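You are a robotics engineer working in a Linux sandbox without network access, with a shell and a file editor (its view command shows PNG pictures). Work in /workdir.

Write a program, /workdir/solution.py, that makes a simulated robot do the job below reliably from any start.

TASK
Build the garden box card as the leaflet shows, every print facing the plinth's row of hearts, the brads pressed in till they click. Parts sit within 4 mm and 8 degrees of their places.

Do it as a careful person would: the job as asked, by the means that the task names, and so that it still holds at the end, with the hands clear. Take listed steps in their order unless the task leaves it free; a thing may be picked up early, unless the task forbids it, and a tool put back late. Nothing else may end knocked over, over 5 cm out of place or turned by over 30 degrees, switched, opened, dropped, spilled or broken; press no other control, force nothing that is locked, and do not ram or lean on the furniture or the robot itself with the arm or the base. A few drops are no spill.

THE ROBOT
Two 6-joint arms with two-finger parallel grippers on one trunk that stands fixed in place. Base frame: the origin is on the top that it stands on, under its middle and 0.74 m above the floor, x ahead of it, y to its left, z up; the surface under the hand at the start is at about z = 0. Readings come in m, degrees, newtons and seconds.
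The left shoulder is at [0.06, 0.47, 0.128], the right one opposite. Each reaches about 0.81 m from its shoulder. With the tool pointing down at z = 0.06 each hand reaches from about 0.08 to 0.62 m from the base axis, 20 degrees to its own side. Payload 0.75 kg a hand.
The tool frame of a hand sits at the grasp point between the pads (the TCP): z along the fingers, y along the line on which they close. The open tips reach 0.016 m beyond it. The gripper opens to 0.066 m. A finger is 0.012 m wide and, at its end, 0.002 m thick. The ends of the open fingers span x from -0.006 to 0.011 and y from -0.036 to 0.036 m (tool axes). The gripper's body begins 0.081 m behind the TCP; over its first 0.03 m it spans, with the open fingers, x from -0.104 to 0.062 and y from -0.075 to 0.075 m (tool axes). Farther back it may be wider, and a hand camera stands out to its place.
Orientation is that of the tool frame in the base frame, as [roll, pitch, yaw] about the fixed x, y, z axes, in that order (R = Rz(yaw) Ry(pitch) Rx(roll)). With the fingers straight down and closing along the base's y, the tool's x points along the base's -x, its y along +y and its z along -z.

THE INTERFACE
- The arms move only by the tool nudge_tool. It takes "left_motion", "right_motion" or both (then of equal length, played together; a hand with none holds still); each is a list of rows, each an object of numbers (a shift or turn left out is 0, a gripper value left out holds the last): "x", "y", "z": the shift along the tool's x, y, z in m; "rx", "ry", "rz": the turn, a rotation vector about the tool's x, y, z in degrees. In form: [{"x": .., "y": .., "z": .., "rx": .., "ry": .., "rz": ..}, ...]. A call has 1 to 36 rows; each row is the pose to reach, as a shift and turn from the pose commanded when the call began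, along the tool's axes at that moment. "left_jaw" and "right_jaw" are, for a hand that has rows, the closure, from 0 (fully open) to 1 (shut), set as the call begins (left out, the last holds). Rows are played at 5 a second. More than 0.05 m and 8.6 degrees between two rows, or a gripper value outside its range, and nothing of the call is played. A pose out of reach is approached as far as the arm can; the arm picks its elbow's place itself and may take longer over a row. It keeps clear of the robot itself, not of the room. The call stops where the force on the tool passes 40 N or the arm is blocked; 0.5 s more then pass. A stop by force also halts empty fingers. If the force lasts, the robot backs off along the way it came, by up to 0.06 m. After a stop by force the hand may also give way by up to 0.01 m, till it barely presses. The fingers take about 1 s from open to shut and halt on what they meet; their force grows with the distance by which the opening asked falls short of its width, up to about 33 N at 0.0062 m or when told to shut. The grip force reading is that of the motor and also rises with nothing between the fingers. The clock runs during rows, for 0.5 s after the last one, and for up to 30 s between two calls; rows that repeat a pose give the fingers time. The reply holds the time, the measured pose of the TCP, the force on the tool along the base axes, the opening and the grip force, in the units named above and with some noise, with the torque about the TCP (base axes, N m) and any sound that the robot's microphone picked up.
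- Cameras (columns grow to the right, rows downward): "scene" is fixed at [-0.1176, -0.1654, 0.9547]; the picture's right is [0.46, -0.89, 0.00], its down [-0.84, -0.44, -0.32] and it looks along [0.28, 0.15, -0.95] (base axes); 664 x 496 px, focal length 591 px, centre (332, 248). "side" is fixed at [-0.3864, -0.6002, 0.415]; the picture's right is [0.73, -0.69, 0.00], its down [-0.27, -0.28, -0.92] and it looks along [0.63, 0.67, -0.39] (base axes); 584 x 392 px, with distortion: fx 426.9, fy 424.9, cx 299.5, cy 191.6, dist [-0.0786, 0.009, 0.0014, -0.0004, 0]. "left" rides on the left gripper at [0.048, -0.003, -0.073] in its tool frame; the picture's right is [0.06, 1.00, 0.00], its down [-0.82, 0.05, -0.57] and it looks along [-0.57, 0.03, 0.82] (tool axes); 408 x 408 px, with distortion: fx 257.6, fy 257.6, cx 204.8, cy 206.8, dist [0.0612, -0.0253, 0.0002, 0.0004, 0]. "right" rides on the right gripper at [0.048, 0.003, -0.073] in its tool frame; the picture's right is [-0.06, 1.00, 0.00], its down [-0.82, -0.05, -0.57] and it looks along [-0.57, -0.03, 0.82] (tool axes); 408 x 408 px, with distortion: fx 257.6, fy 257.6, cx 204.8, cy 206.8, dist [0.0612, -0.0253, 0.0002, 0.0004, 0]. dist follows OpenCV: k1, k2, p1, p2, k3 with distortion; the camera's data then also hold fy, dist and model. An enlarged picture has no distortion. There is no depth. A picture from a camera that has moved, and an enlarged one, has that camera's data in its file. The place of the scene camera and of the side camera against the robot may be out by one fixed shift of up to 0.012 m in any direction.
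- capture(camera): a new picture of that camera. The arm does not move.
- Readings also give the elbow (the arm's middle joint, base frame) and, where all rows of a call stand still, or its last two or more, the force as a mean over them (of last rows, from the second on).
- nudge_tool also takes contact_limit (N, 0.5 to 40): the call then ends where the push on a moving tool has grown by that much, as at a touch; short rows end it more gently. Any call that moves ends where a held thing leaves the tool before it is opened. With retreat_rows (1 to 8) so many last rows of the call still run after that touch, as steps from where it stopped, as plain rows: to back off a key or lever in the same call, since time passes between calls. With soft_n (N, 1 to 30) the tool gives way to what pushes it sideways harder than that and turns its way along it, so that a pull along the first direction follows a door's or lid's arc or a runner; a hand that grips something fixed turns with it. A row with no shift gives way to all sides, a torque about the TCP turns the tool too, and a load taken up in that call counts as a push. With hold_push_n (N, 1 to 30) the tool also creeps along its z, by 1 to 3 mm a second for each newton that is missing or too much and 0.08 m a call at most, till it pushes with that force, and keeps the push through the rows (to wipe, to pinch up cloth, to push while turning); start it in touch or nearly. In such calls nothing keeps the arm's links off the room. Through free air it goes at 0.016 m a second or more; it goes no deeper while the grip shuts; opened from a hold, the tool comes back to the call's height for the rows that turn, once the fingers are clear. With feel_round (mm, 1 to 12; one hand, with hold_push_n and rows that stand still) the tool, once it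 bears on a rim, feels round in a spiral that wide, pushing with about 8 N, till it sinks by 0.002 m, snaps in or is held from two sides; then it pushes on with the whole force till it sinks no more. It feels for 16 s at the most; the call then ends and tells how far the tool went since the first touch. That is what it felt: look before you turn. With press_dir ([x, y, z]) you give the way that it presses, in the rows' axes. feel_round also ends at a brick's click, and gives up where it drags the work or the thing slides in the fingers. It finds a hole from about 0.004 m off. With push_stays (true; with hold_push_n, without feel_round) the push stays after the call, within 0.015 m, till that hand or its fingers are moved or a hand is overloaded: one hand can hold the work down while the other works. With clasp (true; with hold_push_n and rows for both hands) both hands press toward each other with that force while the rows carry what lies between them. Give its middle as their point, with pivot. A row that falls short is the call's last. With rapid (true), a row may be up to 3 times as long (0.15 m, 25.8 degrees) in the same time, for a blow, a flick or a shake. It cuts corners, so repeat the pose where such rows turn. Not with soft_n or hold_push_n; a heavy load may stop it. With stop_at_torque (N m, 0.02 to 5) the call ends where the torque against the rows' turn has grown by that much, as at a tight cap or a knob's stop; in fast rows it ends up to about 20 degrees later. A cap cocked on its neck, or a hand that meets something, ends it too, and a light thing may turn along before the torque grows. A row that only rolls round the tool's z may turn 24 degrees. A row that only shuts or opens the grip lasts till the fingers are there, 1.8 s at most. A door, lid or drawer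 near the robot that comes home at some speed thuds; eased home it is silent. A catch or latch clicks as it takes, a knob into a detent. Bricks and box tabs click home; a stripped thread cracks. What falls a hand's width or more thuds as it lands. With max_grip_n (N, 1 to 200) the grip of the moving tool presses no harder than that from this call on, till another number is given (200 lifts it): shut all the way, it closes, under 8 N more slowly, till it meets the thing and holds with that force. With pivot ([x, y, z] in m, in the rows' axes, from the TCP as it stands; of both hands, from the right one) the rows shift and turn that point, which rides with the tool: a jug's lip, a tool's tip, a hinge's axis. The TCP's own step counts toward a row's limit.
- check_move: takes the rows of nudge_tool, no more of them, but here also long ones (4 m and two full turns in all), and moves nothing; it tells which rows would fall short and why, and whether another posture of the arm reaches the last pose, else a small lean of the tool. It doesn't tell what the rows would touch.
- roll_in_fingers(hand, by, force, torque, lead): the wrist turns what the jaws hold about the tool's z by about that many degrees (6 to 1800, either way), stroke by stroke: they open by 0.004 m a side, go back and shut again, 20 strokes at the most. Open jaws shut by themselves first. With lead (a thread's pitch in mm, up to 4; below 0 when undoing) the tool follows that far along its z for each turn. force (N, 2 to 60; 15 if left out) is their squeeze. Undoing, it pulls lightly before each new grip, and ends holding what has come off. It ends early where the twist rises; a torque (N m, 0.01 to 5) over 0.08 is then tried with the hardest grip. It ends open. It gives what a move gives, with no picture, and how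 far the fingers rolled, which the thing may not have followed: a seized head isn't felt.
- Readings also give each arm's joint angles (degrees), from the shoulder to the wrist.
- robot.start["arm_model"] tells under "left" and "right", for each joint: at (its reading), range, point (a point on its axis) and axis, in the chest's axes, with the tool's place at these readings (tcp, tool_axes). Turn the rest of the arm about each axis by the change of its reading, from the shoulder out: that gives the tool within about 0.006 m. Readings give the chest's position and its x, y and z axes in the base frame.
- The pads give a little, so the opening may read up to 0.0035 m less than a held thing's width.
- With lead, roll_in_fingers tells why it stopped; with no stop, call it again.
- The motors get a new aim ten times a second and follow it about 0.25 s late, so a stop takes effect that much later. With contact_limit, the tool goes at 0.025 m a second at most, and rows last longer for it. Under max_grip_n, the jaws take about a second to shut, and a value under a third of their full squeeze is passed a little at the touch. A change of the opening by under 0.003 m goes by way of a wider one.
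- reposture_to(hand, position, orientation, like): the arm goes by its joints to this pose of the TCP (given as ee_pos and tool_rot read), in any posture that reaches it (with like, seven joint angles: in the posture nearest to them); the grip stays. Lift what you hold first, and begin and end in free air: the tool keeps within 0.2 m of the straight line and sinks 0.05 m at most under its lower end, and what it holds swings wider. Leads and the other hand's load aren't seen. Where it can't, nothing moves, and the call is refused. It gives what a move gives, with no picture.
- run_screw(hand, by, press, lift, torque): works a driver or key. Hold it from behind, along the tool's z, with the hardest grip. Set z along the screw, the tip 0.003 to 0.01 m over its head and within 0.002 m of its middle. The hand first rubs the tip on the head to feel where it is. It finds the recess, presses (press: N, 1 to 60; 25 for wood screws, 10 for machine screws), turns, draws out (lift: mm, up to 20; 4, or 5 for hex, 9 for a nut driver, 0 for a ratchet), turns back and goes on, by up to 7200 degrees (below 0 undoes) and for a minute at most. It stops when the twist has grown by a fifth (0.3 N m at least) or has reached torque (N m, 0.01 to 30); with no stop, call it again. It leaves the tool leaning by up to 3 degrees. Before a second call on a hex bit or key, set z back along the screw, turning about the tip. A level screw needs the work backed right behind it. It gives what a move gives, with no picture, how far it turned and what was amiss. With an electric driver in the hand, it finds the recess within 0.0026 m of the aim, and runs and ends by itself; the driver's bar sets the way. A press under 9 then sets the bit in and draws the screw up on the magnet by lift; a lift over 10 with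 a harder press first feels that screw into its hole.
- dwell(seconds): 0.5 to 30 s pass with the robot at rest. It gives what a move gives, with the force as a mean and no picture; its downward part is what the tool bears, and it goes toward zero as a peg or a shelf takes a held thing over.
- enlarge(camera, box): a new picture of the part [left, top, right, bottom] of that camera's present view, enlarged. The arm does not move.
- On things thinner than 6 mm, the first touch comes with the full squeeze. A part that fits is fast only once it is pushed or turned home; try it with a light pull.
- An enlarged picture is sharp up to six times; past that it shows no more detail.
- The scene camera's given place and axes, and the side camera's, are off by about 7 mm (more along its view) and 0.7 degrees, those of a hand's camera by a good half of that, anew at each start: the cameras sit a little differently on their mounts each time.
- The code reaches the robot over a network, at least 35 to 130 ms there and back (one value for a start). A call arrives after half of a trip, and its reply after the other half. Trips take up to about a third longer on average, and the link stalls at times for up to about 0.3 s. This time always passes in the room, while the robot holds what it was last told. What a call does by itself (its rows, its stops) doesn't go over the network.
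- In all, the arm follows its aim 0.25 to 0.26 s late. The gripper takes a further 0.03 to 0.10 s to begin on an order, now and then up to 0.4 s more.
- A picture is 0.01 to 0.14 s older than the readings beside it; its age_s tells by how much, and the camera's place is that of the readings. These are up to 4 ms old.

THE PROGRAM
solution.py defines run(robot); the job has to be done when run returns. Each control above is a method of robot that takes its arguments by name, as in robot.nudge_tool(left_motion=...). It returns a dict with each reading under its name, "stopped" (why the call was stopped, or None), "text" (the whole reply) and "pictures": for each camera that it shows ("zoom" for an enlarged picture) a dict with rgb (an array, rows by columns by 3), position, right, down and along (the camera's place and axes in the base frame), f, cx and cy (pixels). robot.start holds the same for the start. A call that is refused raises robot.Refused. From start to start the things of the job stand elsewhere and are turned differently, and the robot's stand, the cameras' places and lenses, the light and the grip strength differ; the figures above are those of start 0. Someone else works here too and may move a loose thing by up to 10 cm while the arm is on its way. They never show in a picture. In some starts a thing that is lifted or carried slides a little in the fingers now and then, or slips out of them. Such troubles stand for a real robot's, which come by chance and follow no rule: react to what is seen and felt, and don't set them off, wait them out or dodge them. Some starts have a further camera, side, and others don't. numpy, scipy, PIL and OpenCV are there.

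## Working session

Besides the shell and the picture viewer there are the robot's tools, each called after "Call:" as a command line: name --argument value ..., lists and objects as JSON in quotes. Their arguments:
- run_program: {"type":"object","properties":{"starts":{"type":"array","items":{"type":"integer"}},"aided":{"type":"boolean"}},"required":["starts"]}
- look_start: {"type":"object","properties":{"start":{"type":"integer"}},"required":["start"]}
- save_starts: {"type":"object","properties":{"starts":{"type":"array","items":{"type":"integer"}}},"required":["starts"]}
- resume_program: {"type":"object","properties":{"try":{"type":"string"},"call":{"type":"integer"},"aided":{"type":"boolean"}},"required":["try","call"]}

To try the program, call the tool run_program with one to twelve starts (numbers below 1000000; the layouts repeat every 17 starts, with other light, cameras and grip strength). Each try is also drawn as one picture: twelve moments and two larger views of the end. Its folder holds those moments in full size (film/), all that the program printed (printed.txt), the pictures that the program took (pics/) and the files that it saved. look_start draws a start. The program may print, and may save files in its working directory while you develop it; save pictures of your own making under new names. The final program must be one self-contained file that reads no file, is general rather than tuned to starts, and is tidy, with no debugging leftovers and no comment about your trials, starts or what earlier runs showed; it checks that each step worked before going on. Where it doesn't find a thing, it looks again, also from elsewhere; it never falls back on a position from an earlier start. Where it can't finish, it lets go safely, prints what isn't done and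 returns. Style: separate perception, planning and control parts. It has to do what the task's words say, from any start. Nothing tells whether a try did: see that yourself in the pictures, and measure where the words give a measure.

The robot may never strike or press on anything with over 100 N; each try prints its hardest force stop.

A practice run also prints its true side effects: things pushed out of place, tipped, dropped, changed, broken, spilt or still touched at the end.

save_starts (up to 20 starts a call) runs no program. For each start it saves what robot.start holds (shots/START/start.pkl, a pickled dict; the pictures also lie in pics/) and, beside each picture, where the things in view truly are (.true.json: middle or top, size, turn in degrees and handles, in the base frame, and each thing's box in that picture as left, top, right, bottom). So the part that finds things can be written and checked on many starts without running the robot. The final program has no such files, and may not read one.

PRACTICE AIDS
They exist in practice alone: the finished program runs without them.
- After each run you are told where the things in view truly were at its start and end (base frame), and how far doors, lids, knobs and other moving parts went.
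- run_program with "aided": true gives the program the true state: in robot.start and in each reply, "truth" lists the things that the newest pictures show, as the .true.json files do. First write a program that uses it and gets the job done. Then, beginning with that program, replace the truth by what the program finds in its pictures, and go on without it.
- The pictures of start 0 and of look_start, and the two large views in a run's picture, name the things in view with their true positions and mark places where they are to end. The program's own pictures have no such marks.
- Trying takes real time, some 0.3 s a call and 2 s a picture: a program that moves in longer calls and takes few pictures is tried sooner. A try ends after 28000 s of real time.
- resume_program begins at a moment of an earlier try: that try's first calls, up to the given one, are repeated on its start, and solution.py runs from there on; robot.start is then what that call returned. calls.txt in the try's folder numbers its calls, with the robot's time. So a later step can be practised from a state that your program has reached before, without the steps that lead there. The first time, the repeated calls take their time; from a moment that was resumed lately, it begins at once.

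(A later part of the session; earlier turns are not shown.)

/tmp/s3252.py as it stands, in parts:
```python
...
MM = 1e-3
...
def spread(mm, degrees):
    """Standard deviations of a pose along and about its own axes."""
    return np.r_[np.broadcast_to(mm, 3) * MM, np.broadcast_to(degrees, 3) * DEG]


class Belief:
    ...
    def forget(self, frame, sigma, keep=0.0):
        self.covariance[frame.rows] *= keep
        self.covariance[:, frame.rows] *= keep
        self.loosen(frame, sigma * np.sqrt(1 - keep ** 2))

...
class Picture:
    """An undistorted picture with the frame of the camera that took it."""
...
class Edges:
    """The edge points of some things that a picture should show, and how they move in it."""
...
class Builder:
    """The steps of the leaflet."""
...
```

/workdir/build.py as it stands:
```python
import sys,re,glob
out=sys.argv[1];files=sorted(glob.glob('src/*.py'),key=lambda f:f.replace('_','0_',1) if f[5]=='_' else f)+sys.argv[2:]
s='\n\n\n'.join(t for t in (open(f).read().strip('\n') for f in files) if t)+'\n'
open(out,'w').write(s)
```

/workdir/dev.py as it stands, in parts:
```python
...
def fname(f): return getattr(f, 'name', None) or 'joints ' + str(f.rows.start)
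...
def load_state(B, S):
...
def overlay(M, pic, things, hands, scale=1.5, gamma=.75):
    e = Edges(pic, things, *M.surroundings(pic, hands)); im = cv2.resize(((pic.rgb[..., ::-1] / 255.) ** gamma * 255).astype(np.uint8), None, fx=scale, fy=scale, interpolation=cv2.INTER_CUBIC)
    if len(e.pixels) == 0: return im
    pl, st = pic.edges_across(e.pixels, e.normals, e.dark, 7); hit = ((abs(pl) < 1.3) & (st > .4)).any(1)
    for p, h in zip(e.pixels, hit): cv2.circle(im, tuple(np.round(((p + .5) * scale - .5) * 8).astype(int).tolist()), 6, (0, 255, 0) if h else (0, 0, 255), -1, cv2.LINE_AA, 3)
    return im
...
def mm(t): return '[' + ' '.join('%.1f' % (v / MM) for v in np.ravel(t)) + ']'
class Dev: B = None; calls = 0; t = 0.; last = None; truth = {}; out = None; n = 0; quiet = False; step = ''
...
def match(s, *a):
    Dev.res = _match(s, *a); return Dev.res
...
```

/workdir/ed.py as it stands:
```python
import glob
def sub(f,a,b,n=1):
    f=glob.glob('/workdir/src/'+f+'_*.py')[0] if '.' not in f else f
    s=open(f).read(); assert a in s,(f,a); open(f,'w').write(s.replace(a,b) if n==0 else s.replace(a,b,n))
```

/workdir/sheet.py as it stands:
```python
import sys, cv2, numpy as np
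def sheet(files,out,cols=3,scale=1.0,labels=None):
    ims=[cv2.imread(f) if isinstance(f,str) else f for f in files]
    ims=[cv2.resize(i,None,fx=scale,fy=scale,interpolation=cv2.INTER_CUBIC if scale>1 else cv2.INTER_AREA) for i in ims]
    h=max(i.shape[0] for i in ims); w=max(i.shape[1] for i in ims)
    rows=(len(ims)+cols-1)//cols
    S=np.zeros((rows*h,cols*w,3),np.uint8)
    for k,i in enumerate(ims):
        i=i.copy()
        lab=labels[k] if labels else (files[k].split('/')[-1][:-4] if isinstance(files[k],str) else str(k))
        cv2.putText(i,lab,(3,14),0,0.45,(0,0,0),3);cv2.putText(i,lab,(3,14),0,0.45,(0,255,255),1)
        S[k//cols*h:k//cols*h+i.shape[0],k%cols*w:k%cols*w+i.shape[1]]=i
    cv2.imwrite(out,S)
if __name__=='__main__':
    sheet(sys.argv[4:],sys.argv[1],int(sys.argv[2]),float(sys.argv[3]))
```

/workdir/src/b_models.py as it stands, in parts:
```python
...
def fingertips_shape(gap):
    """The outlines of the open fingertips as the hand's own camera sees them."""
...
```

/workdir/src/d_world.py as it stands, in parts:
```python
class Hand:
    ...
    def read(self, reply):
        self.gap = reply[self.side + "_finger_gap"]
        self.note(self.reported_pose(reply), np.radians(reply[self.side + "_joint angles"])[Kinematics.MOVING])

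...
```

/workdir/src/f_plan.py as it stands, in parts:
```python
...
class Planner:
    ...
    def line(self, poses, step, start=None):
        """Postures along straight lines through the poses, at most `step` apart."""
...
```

```bash
cd /workdir; cut -c1-230 runs/013_start7/log.txt | tail -42; tail -12 runs/013_start7/calls.txt
```

```text
   7   see 3 scene -> right rack OK rig190:1.00 red120:0.88 but158:0.85 pin125:0.82 ora135:0.81 sun194:0.95 tre181:0.83 clo191:0.88 roo188:1.00 rel [1.4 0.6 1.8 0.1 -0.2 0.2] own [-1.3 -0.0 0.2 0.0 -0.0 0.2] 0.2s
   8   see 4 scene -> easel OK lea134:1.00 rel [1.2 -0.5 0.2 0.0 0.0 -0.6] own [1.2 -0.8 0.0 0.0 0.0 -0.6] 0.1s
  10   see 5 left -> plinth OK pli818:0.91 rel [-10.3 -4.2 2.0 -0.3 1.1 0.7] own [-1.1 0.7 -0.0 -0.0 0.0 0.0] 0.4s
  11   see 6 left -> left fingertips OK lef74:0.70 rel [-4.5 2.9 3.1 -0.3 -0.1 0.5] own [-0.0 0.0 0.0 -0.0 -0.0 0.1] 0.3s
  13   see 7 left -> plinth OK pli819:0.87 rel [-3.6 -0.6 0.6 -0.7 0.9 0.4] own [-4.4 -1.0 0.1 -0.0 -0.0 -0.3] 0.4s
  14   see 8 left -> left fingertips OK lef74:0.65 rel [0.0 0.0 0.1 0.0 -0.0 0.1] own [-0.0 0.0 0.0 0.0 -0.0 0.0] 0.3s
  16   see 9 left -> plinth OK pli824:0.96 rel [1.1 -2.6 -0.3 -0.2 -0.3 0.0] own [1.6 0.9 -0.0 0.0 0.0 0.2] 0.4s
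  17   see 10 left -> left fingertips FAIL lef74:0.41 rel [0.0 0.0 0.0 -0.0 -0.0 0.0] own [0.0 0.0 0.0 0.0 -0.0 -0.0] 0.3s
  20   see 11 right -> plinth OK pli735:0.87 rel [2.7 -8.7 4.5 -2.5 2.4 2.7] own [0.5 0.1 -0.0 -0.0 0.0 -0.0] 0.7s
  21   see 12 right -> right fingertips FAIL rig74:0.30 rel [-0.0 -0.0 0.0 0.0 -0.0 -0.0] own [0.0 0.0 0.0 0.0 0.0 0.0] 0.6s
  23   see 13 right -> plinth OK pli791:0.76 rel [6.1 1.0 1.7 -0.1 -0.1 -0.0] own [-0.5 -2.6 0.0 -0.0 0.0 0.2] 0.4s
  24   see 14 right -> right fingertips FAIL rig74:0.23 rel [-0.0 0.0 -0.0 -0.0 0.0 0.0] own [0.0 0.0 0.0 0.0 0.0 0.0] 0.3s
  26   see 15 right -> plinth OK pli804:0.81 rel [-0.4 -2.1 -0.1 0.3 -0.1 -0.1] own [1.2 -0.5 0.0 0.0 0.0 -0.1] 0.6s
  27   see 16 right -> right fingertips FAIL rig74:0.31 rel [0.0 -0.0 0.0 0.0 0.0 -0.0] own [0.0 0.0 0.0 0.0 0.0 0.0] 0.2s
  28   state plinth [197.6 47.7 17.8] 141.8 left [-0.3 -0.   0.5  2.  -0.  -2.6] [-0.0 0.0 0.0 -0.0 -0.0 -0.0] right [-1.4 -0.6  1.1  3.2  0.9  0.2] [0.0 0.0 0.0 0.0 -0.0 -0.0]
  28   truth plinth [0.201, 0.049, 0.009] 141.0
  28 == turning the plinth sim 55 real 76
  31   see 17 left -> plinth OK pli613:0.89 rel [-1.4 -0.5 0.0 -0.1 0.0 -0.0] own [0.2 -0.0 -0.0 -0.0 0.0 0.0] 0.7s
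  35   settle left 3 [-1.2 -1.1 3.7] -> [0.5 0.0 -1.0]
  36   touch left err [0.3 0.1 -0.1] F [-0.4, 1.8, 1.1] gap 0.042
  38 STOPPED stopped in row 1 (left hand): the held thing left the tool; the commanded pose is now the measured one
  38 Traceback (most recent call last):
  File "solution.py", line 1712, in run
    try: step(); status(B)
         ~~~~^^
  File "solution.py", line 1596, in <lambda>
    yield "turning the plinth", lambda: self.lookout.insist(self.face_plinth)
                                        ~~~~~~~~~~~~~~~~~~~^^^^^^^^^^^^^^^^^^
  File "solution.py", line 1419, in insist
    return step(*arguments)
  File "solution.py", line 1487, in face_plinth
    if abs(arm.set_gap(0) - 39 * MM) < 4 * MM:
           ~~~~~~~~~~~^^^
  File "solution.py", line 1685, in set_gap
    g = _gap(s, gap, *a, **o); say('  gap', s.side, mm(gap), mm(g), Dev.last[s.side + '_gripper_force']); return g
  File "solution.py", line 1311, in set_gap
    self.send([self.hand.angles + self.slack.lead(0)] * rows, gap, **options)
    ~~~~~~~~~^^^^^^^^^^^^^^^^^^^^^^^^^^^^^^^^^^^^^^^^^^^^^^^^^^^^^^^^^^^^^^^^
  File "solution.py", line 1254, in send
    raise Interrupted(reply["stopped"])
<run_path>.Interrupted: stopped in row 1 (left hand): the held thing left the tool; the commanded pose is now the measured one

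27 50.9 s enlarge
28 54.6 s nudge_tool
29 60.0 s nudge_tool
30 61.0 s nudge_tool
31 61.0 s enlarge
32 64.0 s nudge_tool
33 64.8 s nudge_tool
34 65.6 s nudge_tool
35 66.4 s nudge_tool
36 67.8 s nudge_tool
37 69.2 s nudge_tool
38 70.0 s nudge_tool
```

```bash
cd /workdir; sed -n '/turning/,/== cloud/p' runs/013_start0/log.txt | cut -c1-220; grep -c FAIL runs/013_start0/log.txt; grep FAIL runs/013_start0/log.txt | cut -c1-150
```

```text
  28 == turning the plinth sim 56 real 75
  31   see 17 left -> plinth OK pli588:0.88 rel [-0.0 0.5 -0.0 -0.0 -0.0 -0.0] own [0.5 0.0 -0.0 0.0 -0.0 0.1] 0.3s
  33   settle left 1 [1.0 -0.2 5.3] -> [-0.0 -0.4 0.0]
  34   touch left err [-0.0 -0.6 -1.3] F [0.1, -0.7, 1.1] gap 0.0418
  36   gap left [0.0] [40.6] 32.8
  38   touch left err [4.9 -2.2 0.1] F [3.5, -6.6, 2.0] gap 0.0406
  39   gap left [41.6] [42.2] 0.0
  40   touch left err [-1.2 1.7 -5.2] F [-0.3, -0.1, -1.6] gap 0.0398
  43   see 18 left -> plinth OK pli811:0.90 rel [-2.4 -0.3 0.7 -0.0 -0.1 -0.4] own [-3.4 -0.0 0.0 -0.0 -0.0 -0.3] 0.4s
  43   state plinth [189.8 61.4 17.8] -89.9 left [ 1.8  0.1  0.6 -4.5 -1.8  0.9] [0.0 -0.0 0.1 -0.0 0.0 0.0] right [-0.8  0.1 -0.5  1.2  1.7  2.7] [-0.0 -0.0 0.0 0.0 0.0 0.0]
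  43   truth plinth [0.191, 0.059, 0.009] -89.0
  43 == sky sim 88 real 117
  45   see 19 left -> left rack OK lef52:0.52 mea130:0.99 hil141:0.91 sky136:0.99 lef108:0.87 rig132:1.00 rel [0.0 -0.3 0.5 -0.2 -0.2 0.2] own [-0.9 0.2 0.0 -0.0 -0.0 -0.1] 0.4s
  45   plan sky left [0.0 -0.0 91.0] tilt 0.0 early 0
  48   see 20 left -> left rack OK lef14:0.00 ban50:0.96 mea60:0.98 hil48:1.00 sky65:1.00 lef141:0.90 rig87:0.99 rel [-0.6 -0.7 -0.3 -0.1 -0.0 -0.0] own [0.2 -0.3 0.0 -0.0 -0.0 -0.0] 0.3s
  50   settle left 1 [-1.2 2.9 -0.3] -> [0.0 0.2 0.9]
  52   settle left 1 [-0.3 0.3 -1.1] -> [0.4 0.3 0.5]
  54   gap left [0.0] [1.2] 32.8
  55   touch left err [-0.0 0.6 -0.6] F [-1.4, 0.3, -3.0] gap 0.0012
  58   see 21 right -> plinth OK pli809:0.95 rel [0.3 -1.0 0.6 0.0 -0.0 -0.0] own [0.7 -0.8 -0.0 -0.0 -0.0 -0.1] 0.4s
  62   see 22 right -> plinth OK pli788:0.90 rel [-0.2 -0.1 0.3 -0.0 0.0 0.0] own [0.0 0.0 -0.0 -0.0 -0.0 0.0] 0.4s
  62   see 23 right -> sky OK sky187:0.88 rel [0.5 -1.5 -0.5 0.1 -0.1 0.3] own [0.3 -0.9 -0.1 0.1 -0.0 0.3] 0.1s
  63   see 24 left -> plinth OK pli539:0.78 rel [-0.2 0.5 -0.5 0.1 0.0 -0.0] own [-0.1 -0.1 -0.0 0.0 -0.0 0.0] 0.4s
  63   see 25 left -> sky OK sky46:0.76 rel [-0.0 0.0 -0.0 -0.0 0.0 0.0] own [-0.1 0.0 -0.0 -0.0 0.0 0.0] 0.1s
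  71   settle left 7 [0.2 2.4 -1.1 0.2 2.7 -0.9] -> [0.3 0.2 0.3 0.3 0.2 0.1]
  72   touch left err [0.5 -0.7 0.9] F [0.0, -0.6, 2.0] gap 0.0012
  72   seat_error sky [0.6 6.9 -0.5 0.0 0.0 -0.1]
  73   touch left err [0.4 -0.7 0.8] F [0.2, -1.0, 1.0] gap 0.0012
  74   see 26 right -> plinth OK pli719:0.93 rel [0.1 0.1 -0.0 -0.0 -0.0 0.0] own [0.1 0.1 0.0 -0.0 0.0 0.0] 0.5s
  74   see 27 right -> sky OK sky149:0.82 rel [0.0 0.1 0.0 -0.0 -0.0 0.0] own [0.0 0.2 0.0 -0.0 -0.0 0.0] 0.1s
  74   seat_error sky [0.6 -0.0 -0.3 -0.0 -0.0 0.0]
  75   gap left [6.0] [6.5] 0.0
  76   touch left err [0.5 0.1 -3.5] F [0.1, -0.5, -2.3] gap 0.0065
  78   see 28 right -> plinth OK pli682:0.92 sky163:0.87 rel [-0.0 0.0 0.0 -0.0 -0.0 -0.0] own [-0.0 0.0 0.0 -0.0 -0.0 -0.0] 0.5s
  78   seat_error sky [0.4 -1.2 0.0 -0.3 0.0 0.2]
  78   state plinth [188.9 62.0 17.7] -90.0 left [ 1.9  0.1  0.8 -4.5 -2.   0.7] [-0.0 0.0 -0.1 0.0 -0.0 -0.0] right [-0.7  0.2 -0.6  1.2  1.8  2.9] [0.0 0.0 0.1 -0.0 -0.0 -0.0]
  78   truth plinth [0.191, 0.059, 0.009] -89.0
  78 == tree sim 141 real 190
  80   see 29 right -> right rack OK rig77:1.00 red98:0.78 but157:0.92 pin123:0.85 ora134:0.78 sun193:0.89 tre179:0.83 clo140:0.95 roo91:0.91 rel [0.3 0.1 2.4 0.2 -0.1 -0.1] own [0.5 -0.2 0.3 0.0 0.0 0.0] 0.7s
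  80   plan tree right [0.0 -0.0 78.0] tilt -20.0 early 0
  83   see 30 right -> right rack OK rig40:0.82 red46:0.83 but145:0.94 pin31:1.00 sun110:0.86 tre105:0.87 roo63:0.95 rel [-0.9 2.6 0.9 -0.0 0.5 0.1] own [0.6 1.4 -0.2 -0.0 0.0 0.1] 0.4s
  84   settle right 0 [-0.4 1.9 0.1] -> [-0.4 1.9 0.1]
  85   settle right 0 [0.5 -0.5 -0.4] -> [0.5 -0.5 -0.4]
  87   gap right [0.0] [1.2] 32.7
  88   touch right err [0.5 1.5 -0.0] F [0.2, 0.8, -2.1] gap 0.0012
  91   see 31 left -> plinth OK pli687:0.96 sky163:0.91 rel [0.5 -0.6 1.7 0.1 -0.2 -0.0] own [-0.7 -0.8 0.1 -0.0 0.0 0.1] 0.3s
  95   see 32 left -> plinth OK pli687:0.96 sky120:0.92 rel [-0.1 0.2 0.1 0.0 0.0 0.0] own [-0.0 -0.0 0.0 0.0 0.0 0.0] 0.4s
  95   see 33 left -> tree OK tre171:0.99 rel [0.2 0.6 -0.1 -0.2 0.5 -0.3] own [0.2 0.5 -0.0 -0.2 0.4 -0.3] 0.1s
  96   see 34 right -> plinth OK pli217:0.88 sky46:0.76 rel [-0.0 -0.7 -0.3 0.0 -0.0 0.0] own [0.1 0.1 -0.0 -0.0 -0.0 0.0] 0.4s
  96   see 35 right -> tree OK tre88:0.89 rel [-0.5 0.7 0.6 0.4 -0.1 0.2] own [-0.5 0.6 0.2 0.4 0.1 0.2] 0.1s
  98   settle right 1 [-0.6 2.9 -1.1 -0.6 2.9 -1.1] -> [-0.1 -0.9 -0.4 -0.1 -0.9 -0.4]
  99   touch right err [0.9 1.5 3.8] F [0.3, -1.2, 4.5] gap 0.0012
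  99   seat_error tree [-1.8 9.8 -1.3 0.2 -0.1 -0.2]
 100   touch right err [-0.0 1.3 2.5] F [-1.1, -2.2, 0.5] gap 0.0012
 101   see 36 left -> plinth OK pli678:0.95 sky95:0.91 rel [-0.0 0.1 0.0 0.0 0.0 0.0] own [-0.0 0.1 0.0 -0.0 -0.0 0.0] 0.5s
 101   see 37 left -> tree OK tre150:0.99 rel [1.1 0.0 0.1 -0.0 0.2 1.0] own [1.1 0.1 0.0 -0.0 0.1 1.0] 0.1s
 101   seat_error tree [-0.4 1.5 -0.0 0.1 0.4 0.7]
 102   gap right [6.0] [6.5] 0.2
 103   touch right err [-0.4 -1.3 -5.4] F [-0.4, 1.9, -2.5] gap 0.0065
 105   see 38 left -> plinth OK pli670:0.95 sky134:0.51 tre165:0.99 rel [-0.1 -0.0 0.0 0.0 0.0 0.0] own [-0.1 -0.0 0.0 0.0 0.0 0.0] 0.4s
 105   seat_error tree [-0.2 -0.5 -0.0 -0.2 0.1 -0.1]
 105   state plinth [188.9 62.0 17.6] -89.6 left [ 1.8  0.2  0.8 -4.4 -2.   0.9] [0.1 0.0 0.4 -0.0 0.1 0.0] right [-0.6 -0.3  0.   1.   1.5  2.7] [-0.0 -0.1 -0.0 -0.0 0.0 -0.0]
 105   truth plinth [0.191, 0.059, 0.009] -89.0
 105 == cloud sim 187 real 254
15
  11   see 6 left -> left fingertips FAIL lef74:0.45 rel [0.0 0.0 0.0 -0.0 0.0 -0.0] own [0.0 0.0 0.0 0.0 0.0 0.0] 0.4s
  14   see 8 left -> left fingertips FAIL lef74:0.35 rel [0.0 0.0 -0.0 -0.0 0.0 0.0] own [0.0 0.0 0.0 0.0 0.0 0.0] 0.3s
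  17   see 10 left -> left fingertips FAIL lef74:0.50 rel [0.0 0.0 0.0 0.0 0.0 0.0] own [0.0 0.0 0.0 0.0 0.0 0.0] 0.3s
  21   see 12 right -> right fingertips FAIL rig73:0.32 rel [0.0 -0.0 -0.0 -0.0 0.0 0.0] own [0.0 0.0 0.0 0.0 0.0 0.0] 0.3s
  24   see 14 right -> right fingertips FAIL rig74:0.31 rel [0.0 0.0 0.0 0.0 0.0 0.0] own [0.0 0.0 0.0 0.0 0.0 0.0] 0.2s
  27   see 16 right -> right fingertips FAIL rig74:0.32 rel [-0.0 0.0 -0.0 -0.0 0.0 0.0] own [0.0 0.0 0.0 0.0 0.0 0.0] 0.3s
 186   see 65 left -> hill FAIL hil24:0.88 rel [-0.0 0.0 -0.0 0.0 -0.0 -0.0] own [0.0 0.0 0.0 -0.0 0.0 0.0] 0.1s
 186   see 66 left -> hill FAIL hil24:0.88 rel [-0.0 0.0 -0.0 0.0 -0.0 -0.0] own [0.0 0.0 0.0 -0.0 0.0 0.0] 0.1s
 186   see 67 left -> hill FAIL hil24:0.88 rel [-0.0 0.0 -0.0 0.0 -0.0 -0.0] own [0.0 0.0 0.0 -0.0 0.0 0.0] 0.1s
 328   see 113 right -> red flower FAIL red59:0.58 rel [0.0 0.0 0.0 -0.0 -0.0 -0.0] own [0.0 0.0 0.0 -0.0 0.0 0.0] 0.0s
 328   see 114 right -> red flower FAIL red59:0.58 rel [0.0 0.0 0.0 -0.0 -0.0 -0.0] own [0.0 0.0 0.0 -0.0 0.0 0.0] 0.0s
 328   see 115 right -> red flower FAIL red59:0.58 rel [0.0 0.0 0.0 -0.0 -0.0 -0.0] own [0.0 0.0 0.0 -0.0 0.0 0.0] 0.0s
 357   see 125 left -> meadow FAIL mea22:0.59 rel [-0.0 -0.0 0.0 -0.0 -0.0 -0.0] own [0.0 0.0 0.0 -0.0 0.0 -0.0] 0.0s
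 357   see 126 left -> meadow FAIL mea22:0.59 rel [-0.0 -0.0 0.0 -0.0 -0.0 -0.0] own [0.0 0.0 0.0 -0.0 0.0 -0.0] 0.0s
 357   see 127 left -> meadow FAIL mea22:0.59 rel [-0.0 -0.0 0.0 -0.0 -0.0 -0.0] own [0.0 0.0 0.0 -0.0 0.0 -0.0] 0.0s
```

```bash
cd /workdir; grep -E "==|seat_error|settle|touch|plan" runs/013_start0/log.txt | sed -n '/== cloud/,$p' | cut -c1-120 | awk '!/settle (left|right) [01] /' | head -120; python3 sheet.py v/a.png 3 0.8 runs/013_start7/o006.jpg runs/013_start7/o010.jpg runs/013_start7/o012.jpg runs/013_start0/o006.jpg runs/013_start0/o012.jpg runs/013_start7/o017.jpg
```

```text
 105 == cloud sim 187 real 254
 107   plan cloud right [0.0 0.0 76.0] tilt -10.0 early 0
 115   touch right err [-0.7 -0.6 -1.5] F [0.7, -0.6, -1.7] gap 0.0017
 130   settle right 6 [1.4 -5.9 0.2 1.4 -5.8 0.2] -> [0.6 -0.5 -0.5 0.6 -0.5 -0.5]
 131   touch right err [0.6 -0.4 -0.2] F [0.7, 3.1, 0.8] gap 0.0017
 131   seat_error cloud [0.1 5.8 -0.6 0.1 -0.2 -0.2]
 132   touch right err [0.7 -0.5 1.6] F [1.0, 0.0, 1.4] gap 0.0017
 133   seat_error cloud [0.2 0.2 -0.8 0.2 -0.3 -0.3]
 135   touch right err [-0.4 -0.2 0.8] F [-0.1, 0.7, -1.5] gap 0.0054
 137   seat_error cloud [-0.2 -0.0 -0.1 0.3 0.0 0.2]
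 137 == sun sim 235 real 324
 139   plan sun right [0.0 -0.0 84.0] tilt -10.0 early 0
 148   touch right err [0.2 1.0 4.1] F [-0.2, 0.0, -2.5] gap 0.0012
 160   settle right 3 [0.7 -3.6 -0.9 0.7 -3.5 -0.9] -> [0.3 0.9 0.4 0.3 0.9 0.4]
 161   touch right err [0.3 0.0 -0.4] F [-0.2, 0.2, 1.8] gap 0.0012
 161   seat_error sun [-0.2 5.6 -0.3 -0.0 -0.3 -0.1]
 162   touch right err [0.5 0.1 1.3] F [0.8, 0.2, 9.6] gap 0.0012
 163   seat_error sun [0.5 0.1 -0.5 0.0 -0.4 0.2]
 165   touch right err [-0.5 -0.6 -1.5] F [0.2, 0.7, -1.9] gap 0.0065
 167   seat_error sun [0.1 -0.3 0.2 -0.8 0.1 -0.0]
 167 == hill sim 279 real 383
 169   plan hill left [32.0 0.0 37.0] tilt 10.0 early 0.008
 178   touch left err [1.3 0.6 0.2] F [-0.3, 0.3, -2.6] gap 0.0012
 191   settle left 4 [2.8 1.7 1.3 2.8 2.8 1.5] -> [-0.4 -0.5 0.1 -0.4 -0.7 0.3]
 192   touch left err [0.4 -0.7 2.8] F [0.0, 0.0, 2.1] gap 0.0012
 193   seat_error hill [0.8 9.9 -0.1 5.3 0.1 0.3]
 195   touch left err [-0.1 1.7 -4.3] F [0.7, -0.7, -1.9] gap 0.0065
 197   seat_error hill [0.0 -0.6 -0.0 0.2 -0.1 0.4]
 197 == pink flower sim 326 real 449
 199   plan pink flower right [0.0 -0.0 43.0] tilt -20.0 early 0
 209   touch right err [-0.3 -0.0 -0.3] F [0.4, -0.1, -2.8] gap 0.0012
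 227   settle right 8 [0.5 -3.9 0.4 0.5 -3.9 0.4] -> [-2.8 3.2 -0.6 -2.8 3.1 -0.6]
 228   touch right err [0.6 1.1 4.9] F [0.3, -0.9, 7.9] gap 0.0012
 228   seat_error pink flower [-1.7 10.9 -0.6 0.1 -0.3 -0.5]
 229   seat_error pink flower [-1.3 10.8 -0.8 0.2 -0.4 -0.2]
 230   touch right err [-0.1 -0.0 -0.7] F [1.8, 3.7, -1.5] gap 0.0012
 236   settle right 2 [-1.4 3.8 -0.1 -1.4 3.8 -0.1] -> [0.1 0.5 0.1 0.1 0.5 0.1]
 237   touch right err [0.3 -1.0 0.2] F [1.5, 0.7, 1.3] gap 0.0012
 237   seat_error pink flower [1.0 6.2 -0.2 -0.0 -0.2 0.0]
 238   touch right err [0.5 -0.9 0.7] F [0.1, 1.3, 1.2] gap 0.0012
 239   seat_error pink flower [1.4 -0.3 -0.6 0.2 -0.0 0.5]
 241   touch right err [-0.4 -1.5 -2.2] F [-0.4, 0.7, -2.5] gap 0.0065
 243   seat_error pink flower [0.4 -0.2 0.0 0.5 -0.0 0.6]
 243 == orange flower sim 392 real 550
 246   plan orange flower right [0.0 0.0 49.0] tilt -10.0 early 0
 255   touch right err [0.2 -0.2 1.6] F [0.4, 0.3, -2.2] gap 0.0012
 270   settle right 6 [0.1 -4.1 0.9 0.1 -4.1 0.9] -> [1.0 0.1 0.5 1.0 0.1 0.4]
 271   touch right err [0.2 -0.3 1.5] F [1.6, 0.9, 1.5] gap 0.0012
 271   seat_error orange flower [0.3 7.5 -0.2 -0.0 0.1 0.0]
 272   touch right err [0.3 -0.1 2.8] F [0.3, 1.2, 1.3] gap 0.0012
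 273   seat_error orange flower [0.5 1.4 -0.4 0.0 -0.1 0.5]
 275   touch right err [-0.8 -1.6 -1.8] F [-0.4, 1.2, -1.7] gap 0.0065
 277   seat_error orange flower [0.1 -0.1 -0.2 0.9 -0.0 0.9]
 277 == butterfly sim 443 real 613
 280   plan butterfly right [0.0 0.0 49.9] tilt -10.0 early 0
 290   touch right err [-0.5 -0.6 -0.9] F [1.1, 0.2, -2.8] gap 0.0019
 301   settle right 2 [1.9 -2.6 0.7 1.9 -2.6 0.8] -> [0.1 -0.2 -0.1 0.1 -0.2 -0.1]
 302   touch right err [0.8 0.6 3.2] F [0.6, -0.7, 7.3] gap 0.0019
 302   seat_error butterfly [-0.6 9.2 -0.9 0.1 -0.0 -0.0]
 303   touch right err [0.8 1.1 1.7] F [0.2, 0.2, 1.3] gap 0.0019
 304   seat_error butterfly [0.7 0.0 -1.0 0.1 -0.2 1.0]
 306   touch right err [-0.2 -0.2 -5.2] F [0.2, -0.3, -2.2] gap 0.006
 308   seat_error butterfly [-0.2 -0.2 -0.1 0.3 -0.0 0.5]
 308 == red flower sim 489 real 684
 311   plan red flower right [0.0 0.0 39.0] tilt 0.0 early 0
 320   touch right err [-0.3 0.3 -0.7] F [1.0, -0.2, -2.5] gap 0.0012
 331   settle right 2 [-0.0 -3.3 0.7 -0.0 -3.3 0.7] -> [0.1 -1.1 0.2 0.1 -1.1 0.3]
 332   touch right err [0.0 0.2 3.9] F [0.8, -0.2, 3.4] gap 0.0012
 332   seat_error red flower [-0.4 9.9 -0.1 0.1 -0.2 -0.2]
 333   touch right err [0.5 0.1 3.4] F [0.4, 0.6, 1.5] gap 0.0012
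 334   seat_error red flower [0.8 2.3 -0.7 -0.0 -0.1 1.4]
 336   touch right err [-0.3 -0.9 -2.2] F [-0.7, 0.5, -3.1] gap 0.0065
 338   seat_error red flower [0.1 -0.4 0.2 -0.8 0.0 0.5]
 338 == meadow sim 533 real 738
 340   plan meadow left [48.0 0.0 12.8] tilt -10.0 early 0.004
 348   touch left err [0.7 -0.7 0.3] F [-0.2, 0.5, -2.4] gap 0.0012
 363   settle left 5 [-0.5 1.6 1.3 -0.5 1.3 1.3] -> [0.2 -0.2 0.4 0.2 -0.2 0.5]
 364   touch left err [0.1 -0.6 3.3] F [0.4, 0.3, 3.7] gap 0.0012
 364   seat_error meadow [0.6 9.2 -0.2 2.1 -0.0 0.1]
 365   touch left err [0.8 0.3 2.6] F [1.0, 0.9, 3.0] gap 0.0012
 366   seat_error meadow [-0.6 6.3 -1.0 2.0 0.1 -0.1]
 368   touch left err [-0.1 -0.6 -1.3] F [0.1, 0.7, -1.8] gap 0.0065
 370   seat_error meadow [0.1 -0.8 0.1 -0.6 -0.1 0.1]
 370 == banner sim 579 real 802
 372   plan banner left [8.0 0.0 7.0] tilt -10.0 early 0
 378   settle left 2 [1.1 2.5 1.1] -> [0.9 1.3 0.3]
 382   touch left err [0.2 0.6 1.2] F [0.2, 0.8, -2.9] gap 0.0012
 395   settle left 4 [-1.4 -0.4 0.7 -1.4 -1.0 0.9] -> [-0.4 0.3 0.5 -0.4 0.1 0.4]
 396   touch left err [0.0 -0.5 3.1] F [0.5, 0.2, 3.1] gap 0.0012
 396   seat_error banner [0.7 9.0 -0.1 0.1 -0.1 0.4]
 397   touch left err [0.1 -0.6 2.4] F [-0.6, -0.1, 1.9] gap 0.0012
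 398   seat_error banner [0.4 1.8 -0.2 -0.0 -0.1 0.7]
 400   touch left err [0.6 -1.2 -1.2] F [-0.2, -0.6, -2.6] gap 0.0065
 402   seat_error banner [0.3 0.3 -0.1 0.1 -0.0 0.0]
 402 == left wall sim 626 real 867
 405   plan left wall left [0.0 -0.0 103.0] tilt 0.0 early 0
 413   touch left err [-0.3 1.0 -0.5] F [0.8, -1.0, -2.0] gap 0.0015
 428   settle left 6 [-0.2 1.1 0.8 -0.2 1.4 0.7] -> [-0.1 0.3 0.4 -0.1 0.4 0.1]
 429   touch left err [0.6 0.7 0.7] F [1.1, -1.0, 1.7] gap 0.0015
 429   seat_error left wall [-0.8 6.7 0.3 0.2 0.2 -0.1]
 430   touch left err [0.5 0.5 0.1] F [1.3, -1.9, 6.6] gap 0.0015
 431   seat_error left wall [0.0 -0.8 0.0 0.2 0.1 -0.1]
 433   touch left err [0.2 1.5 0.0] F [-0.3, 0.0, -2.4] gap 0.0051
 435   seat_error left wall [0.1 -1.0 0.0 0.3 0.1 0.1]
 435 == right wall sim 675 real 935
 437   plan right wall left [0.0 -0.0 103.0] tilt 0.0 early 0
 446   touch left err [-0.7 1.6 -0.2] F [-0.5, 0.6, -2.1] gap 0.0015
 460   settle left 5 [-0.1 -6.5 1.0 -0.1 -6.1 1.0] -> [0.1 -1.1 -0.0 0.1 -1.0 -0.1]
 461   touch left err [0.3 0.0 -0.5] F [1.8, -6.7, 1.2] gap 0.0015
 461   seat_error right wall [-0.5 5.5 -0.0 0.0 0.1 -0.1]
 462   touch left err [0.3 -0.9 0.6] F [0.9, -1.8, 6.2] gap 0.0015
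 463   seat_error right wall [0.7 -0.3 -0.7 0.0 0.0 0.4]
 465   touch left err [0.2 -0.1 -0.8] F [0.0, -1.1, -1.8] gap 0.0051
 467   seat_error right wall [0.1 -0.4 0.0 0.1 0.1 0.1]
```

View /workdir/runs/013_start7/film.png

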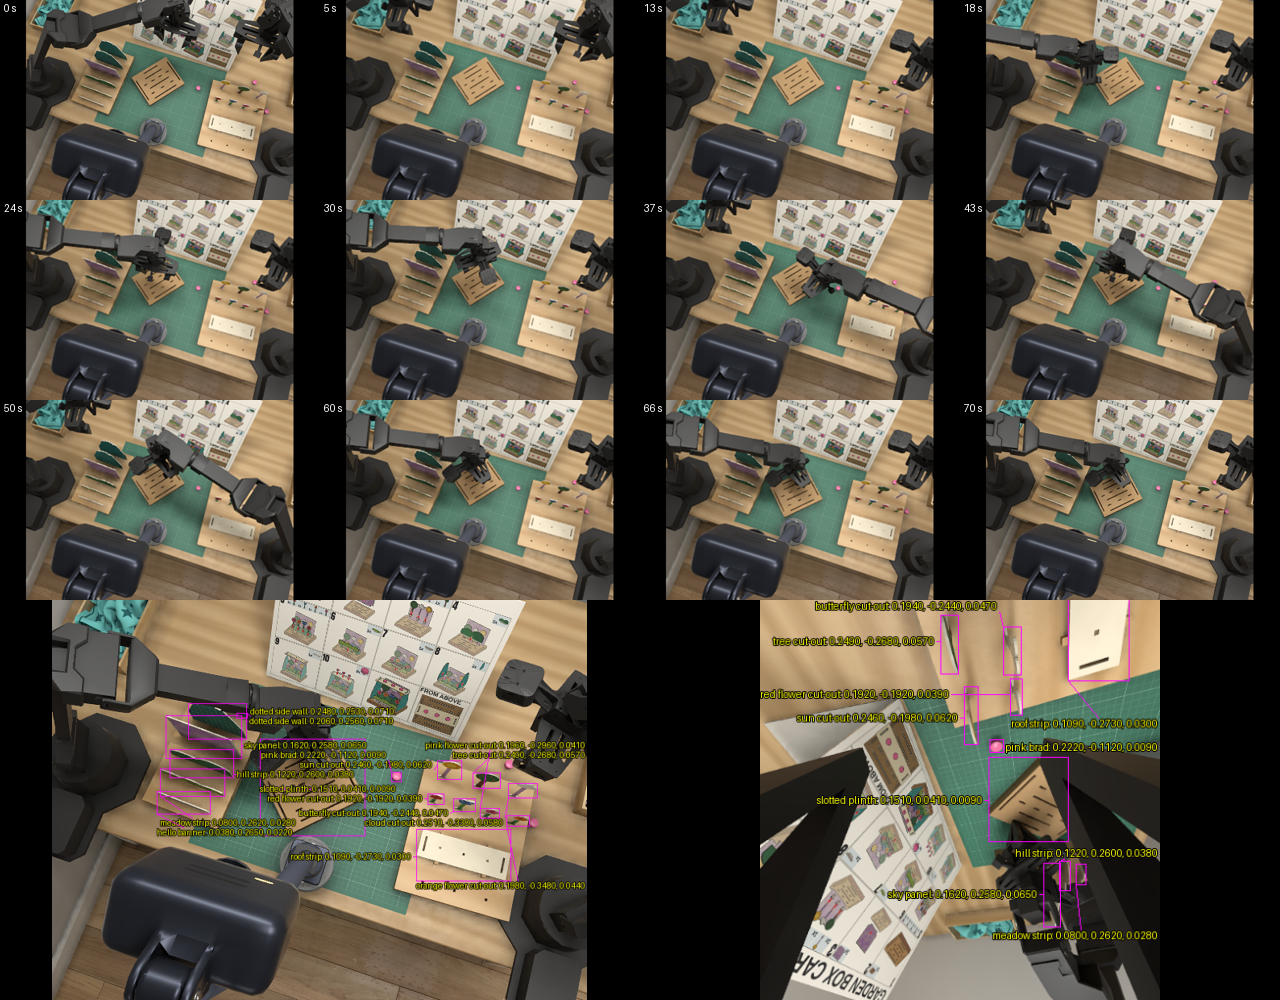

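View /workdir/v/a.png

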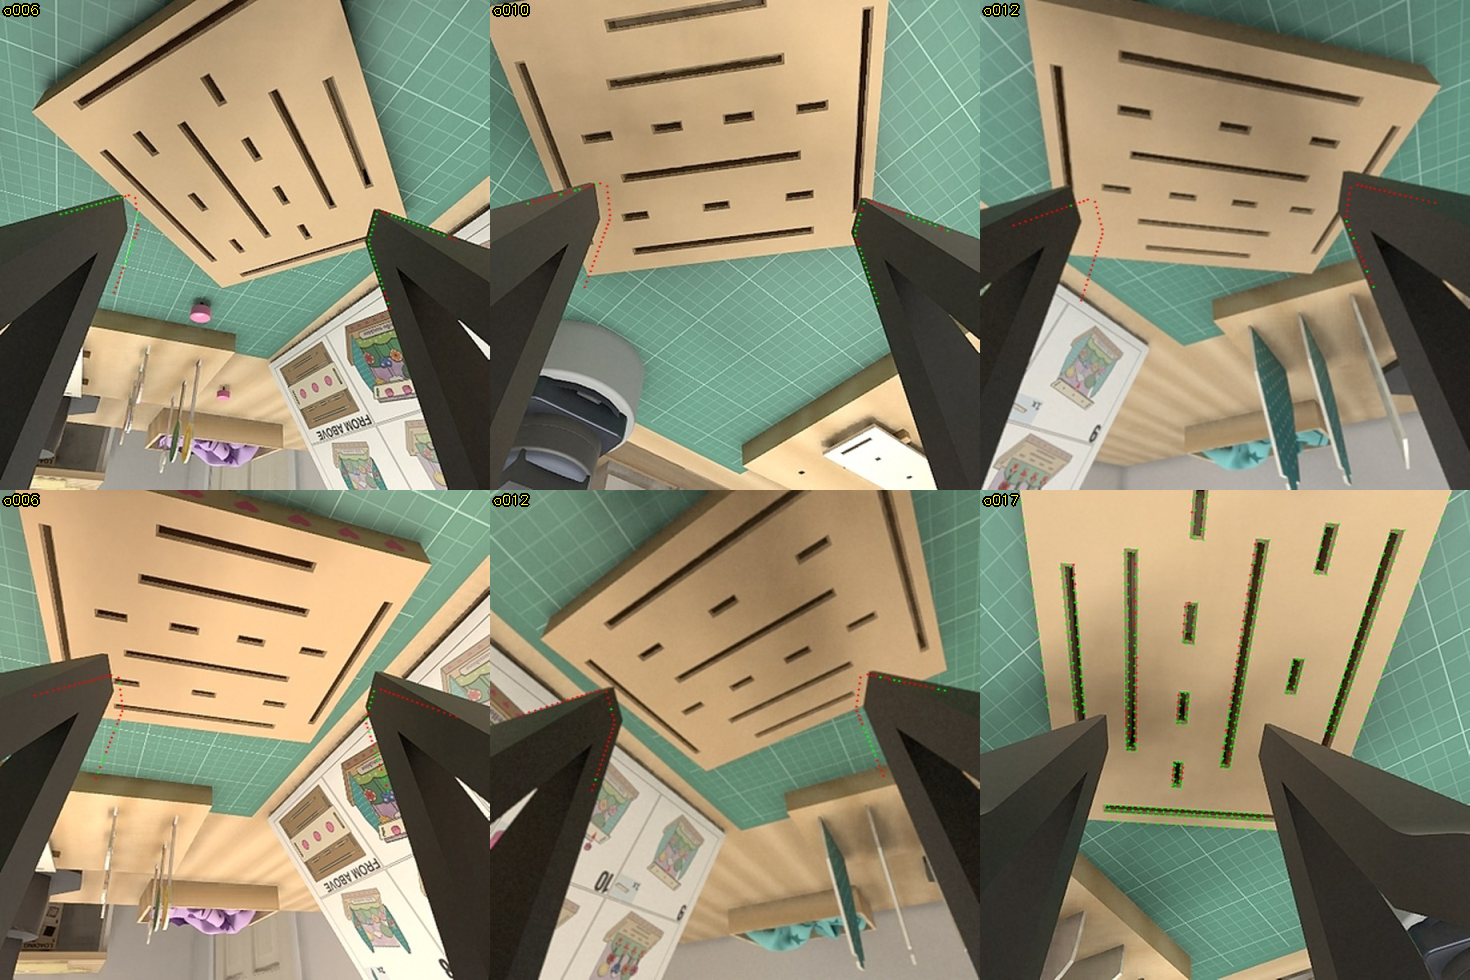

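```bash
cd /workdir; cat > rep.py <<'EOF'
import sys,os,pickle
os.system('python3 build.py /tmp/r%d.py dev.py'%os.getpid());exec(compile(open('/tmp/r%d.py'%os.getpid()).read(),'/tmp/r%d.py'%os.getpid(),'exec'))
from sheet import sheet
Dev.quiet=True;Dev.out=sys.stdout
class R0:
    Refused=Exception
    def __init__(s,run): s.start=pickle.load(open(f'runs/{run}/start.pkl','rb'))
def load(run,n,B=None,state=True):
    D=pickle.load(open(f'runs/{run}/s{n:03d}.pkl','rb'));B=B or Builder(R0(run));Dev.B=B
    if state: load_state(B,D['S'])
    by={fname(f):f for f in B.world.belief.frames}
    p=Picture(dict(rgb=cv2.imdecode(D['rgb'],1),f=D['f'],cx=D['c'][0],cy=D['c'][1]),by[D['cam']])
    return B,B.world,p,[by[t] for t in D['things'] if t in by],D
EOF
cat > t19.py <<'EOF'
exec(open('rep.py').read())
Dev.out=open('/dev/null','w')
for run,n in(('013_start7',6),('013_start7',17),('013_start7',12),('013_start0',6),('013_start0',17),('013_start0',20),('013_start0',12),('013_start0',30)):
    for e in(0,1,2,3,4):
        B,W,p,things,D=load(run,n);h=W.hands[D['cam']]
        h.camera.value=h.mount.copy();W.belief.forget(h.camera,spread((3,3,5),.3));h.fingertips.value=np.eye(4);W.belief.forget(h.fingertips,spread(.2,.1))
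        h.fingertips.shape=fingertips_shape(h.gap+e*MM);r=W.matcher.match(p,[h.fingertips],[])
        print(run,n,h.side,round(h.gap*1e3,1),e,np.round(r[0][1],2),mm(h.camera.value[:3,3]-h.mount[:3,3]))
EOF
python3 t19.py
```

```text
013_start7 6 left 66.0 0 0.68 [4.7 -3.0 -3.6]
013_start7 6 left 66.0 1 0.68 [5.4 -3.1 -5.1]
013_start7 6 left 66.0 2 0.72 [6.1 -3.2 -6.6]
013_start7 6 left 66.0 3 0.74 [6.8 -3.3 -8.0]
013_start7 6 left 66.0 4 0.72 [7.5 -3.3 -9.5]
013_start7 17 left 42.0 0 0.31 [-6.7 6.7 -2.6]
013_start7 17 left 42.0 1 0.32 [-6.0 6.8 -4.8]
013_start7 17 left 42.0 2 0.31 [-5.3 6.8 -7.1]
013_start7 17 left 42.0 3 0.31 [-4.3 6.8 -9.2]
013_start7 17 left 42.0 4 0.32 [-3.6 6.9 -11.3]
013_start7 12 right 66.0 0 0.35 [-4.6 4.3 1.4]
013_start7 12 right 66.0 1 0.33 [-4.0 4.4 -0.4]
013_start7 12 right 66.0 2 0.32 [-3.4 4.5 -2.0]
013_start7 12 right 66.0 3 0.3 [-2.7 4.6 -3.6]
013_start7 12 right 66.0 4 0.32 [-2.2 4.8 -5.4]
013_start0 6 left 66.0 0 0.35 [16.2 -3.8 -10.1]
013_start0 6 left 66.0 1 0.39 [17.1 -3.9 -11.9]
013_start0 6 left 66.0 2 0.43 [-1.6 2.3 -1.9]
013_start0 6 left 66.0 3 0.53 [-2.2 1.6 -0.8]
013_start0 6 left 66.0 4 0.41 [-5.0 -2.6 4.8]
013_start0 17 left 42.0 0 0.55 [3.4 -2.6 -12.4]
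013_start0 17 left 42.0 1 0.73 [-3.7 1.5 3.9]
013_start0 17 left 42.0 2 0.82 [-2.7 1.4 1.3]
013_start0 17 left 42.0 3 0.81 [-1.7 1.4 -1.0]
013_start0 17 left 42.0 4 0.76 [-0.8 1.4 -3.3]
013_start0 20 left 12.4 0 0.41 [-1.3 -4.3 -0.5]
013_start0 20 left 12.4 1 0.46 [0.5 -4.6 -4.9]
013_start0 20 left 12.4 2 0.38 [0.6 -5.2 -3.6]
013_start0 20 left 12.4 3 0.46 [-0.8 -5.8 1.6]
013_start0 20 left 12.4 4 0.26 [7.1 -6.2 0.0]
013_start0 12 right 66.0 0 0.32 [-0.3 5.8 2.9]
013_start0 12 right 66.0 1 0.4 [0.5 5.8 1.0]
013_start0 12 right 66.0 2 0.4 [0.7 6.2 0.7]
013_start0 12 right 66.0 3 0.36 [1.3 6.4 -0.8]
013_start0 12 right 66.0 4 0.35 [1.9 6.6 -2.2]
013_start0 30 right 11.7 0 0.32 [1.9 6.0 0.7]
013_start0 30 right 11.7 1 0.23 [3.7 6.4 -2.8]
013_start0 30 right 11.7 2 0.3 [8.5 6.7 -1.4]
013_start0 30 right 11.7 3 0.26 [8.0 7.1 -0.1]
013_start0 30 right 11.7 4 0.24 [9.3 7.7 -2.8]
```

```bash
cd /workdir; cat t13.py | cut -c1-260; cat > t20.py <<'EOF'
exec(open('rep.py').read())
ims=[]
for run,n in(('013_start7',6),('013_start0',17)):
    B,W,p,things,D=load(run,n);h=W.hands[D['cam']]
    h.camera.value=h.mount.copy();W.belief.forget(h.camera,spread((3,3,5),.3));h.fingertips.value=np.eye(4);W.belief.forget(h.fingertips,spread(.2,.1))
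    h.fingertips.shape=fingertips_shape(h.gap+2*MM);r=W.matcher.match(p,[h.fingertips],[])
    im=overlay(W.matcher,p,[h.fingertips],[],3.5,.55);e=Edges(p,[h.fingertips],[],[])
    for a,nr in zip(e.pixels[::3],e.normals[::3]): cv2.line(im,tuple(((a+.5)*3.5).astype(int).tolist()),tuple(((a+.5+4*nr)*3.5).astype(int).tolist()),(255,255,0))
    ims.append(im[480:1100])
sheet(ims,'v/a.png',1,.9)
EOF
python3 t20.py
```

```text
from u import *
from sheet import sheet
ims=[]
for s in range(17):
    st=pickle.load(open(f'shots/{s}/start.pkl','rb'));c=st['pictures']['scene'];K,T=KT(c)
    im=ortho(c,T,tf([0,0,0],-90),(-.42,.48),(-.1,.42),.0019,z=.01,grid=0)
    f=lambda x,y:(int((-y+.42)/.0019),int((.42-x)/.0019))
    cv2.circle(im,f(.185,.045),int(.107/.0019),(255,255,0),1);cv2.line(im,f(.35,.4),f(.35,-.4),(255,0,0),1)
    ims.append(im)
sheet(ims[:16],'v/a.png',4,1)
```

View /workdir/v/a.png

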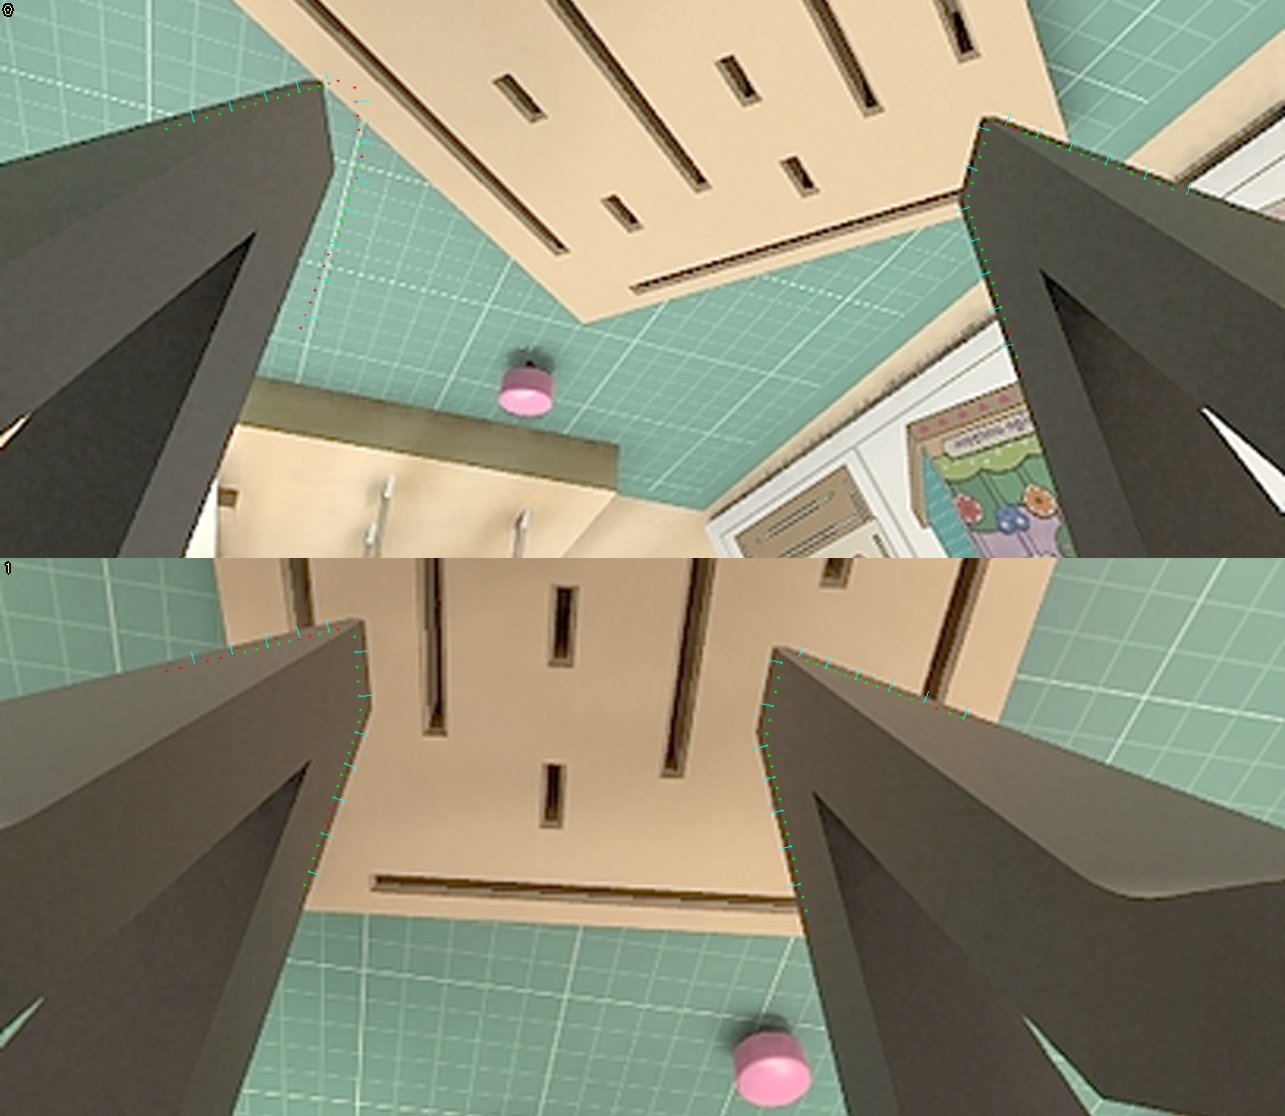

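```bash
cd /workdir; python3 - <<'EOF'
from ed import sub
sub('b','((b, a) if sign > 0 else (a, b))','((a, b) if sign > 0 else (b, a))')
EOF
sed -i 's/for e in(0,1,2,3,4)/for e in(-1,0,1)/' t19.py; python3 t19.py
```

```text
013_start7 6 left 66.0 -1 1.0 [2.4 -0.9 0.7]
013_start7 6 left 66.0 0 0.99 [3.1 -1.0 -0.8]
013_start7 6 left 66.0 1 1.0 [3.8 -1.0 -2.3]
013_start7 17 left 42.0 -1 0.95 [1.8 -0.8 1.7]
013_start7 17 left 42.0 0 0.96 [3.0 -0.9 -0.7]
013_start7 17 left 42.0 1 0.96 [4.1 -1.0 -3.2]
013_start7 12 right 66.0 -1 1.0 [-4.8 3.1 4.3]
013_start7 12 right 66.0 0 1.0 [-4.2 3.2 2.8]
013_start7 12 right 66.0 1 1.0 [-3.6 3.3 1.3]
013_start0 6 left 66.0 -1 1.0 [-3.9 1.4 2.4]
013_start0 6 left 66.0 0 1.0 [-3.3 1.4 0.9]
013_start0 6 left 66.0 1 1.0 [-2.7 1.3 -0.6]
013_start0 17 left 42.0 -1 0.97 [-4.5 1.5 3.3]
013_start0 17 left 42.0 0 0.96 [-3.5 1.4 0.8]
013_start0 17 left 42.0 1 0.96 [-2.5 1.4 -1.6]
013_start0 20 left 12.4 -1 0.93 [-7.3 1.7 10.3]
013_start0 20 left 12.4 0 0.96 [-4.1 1.6 2.2]
013_start0 20 left 12.4 1 1.0 [-0.9 1.5 -5.7]
013_start0 12 right 66.0 -1 1.0 [-3.1 -2.1 1.4]
013_start0 12 right 66.0 0 1.0 [-2.4 -2.1 -0.2]
013_start0 12 right 66.0 1 1.0 [-1.8 -2.1 -1.7]
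013_start0 30 right 11.7 -1 0.91 [-7.2 -2.4 10.8]
013_start0 30 right 11.7 0 1.0 [-3.6 -2.2 2.2]
013_start0 30 right 11.7 1 1.0 [-0.1 -2.1 -6.5]
```

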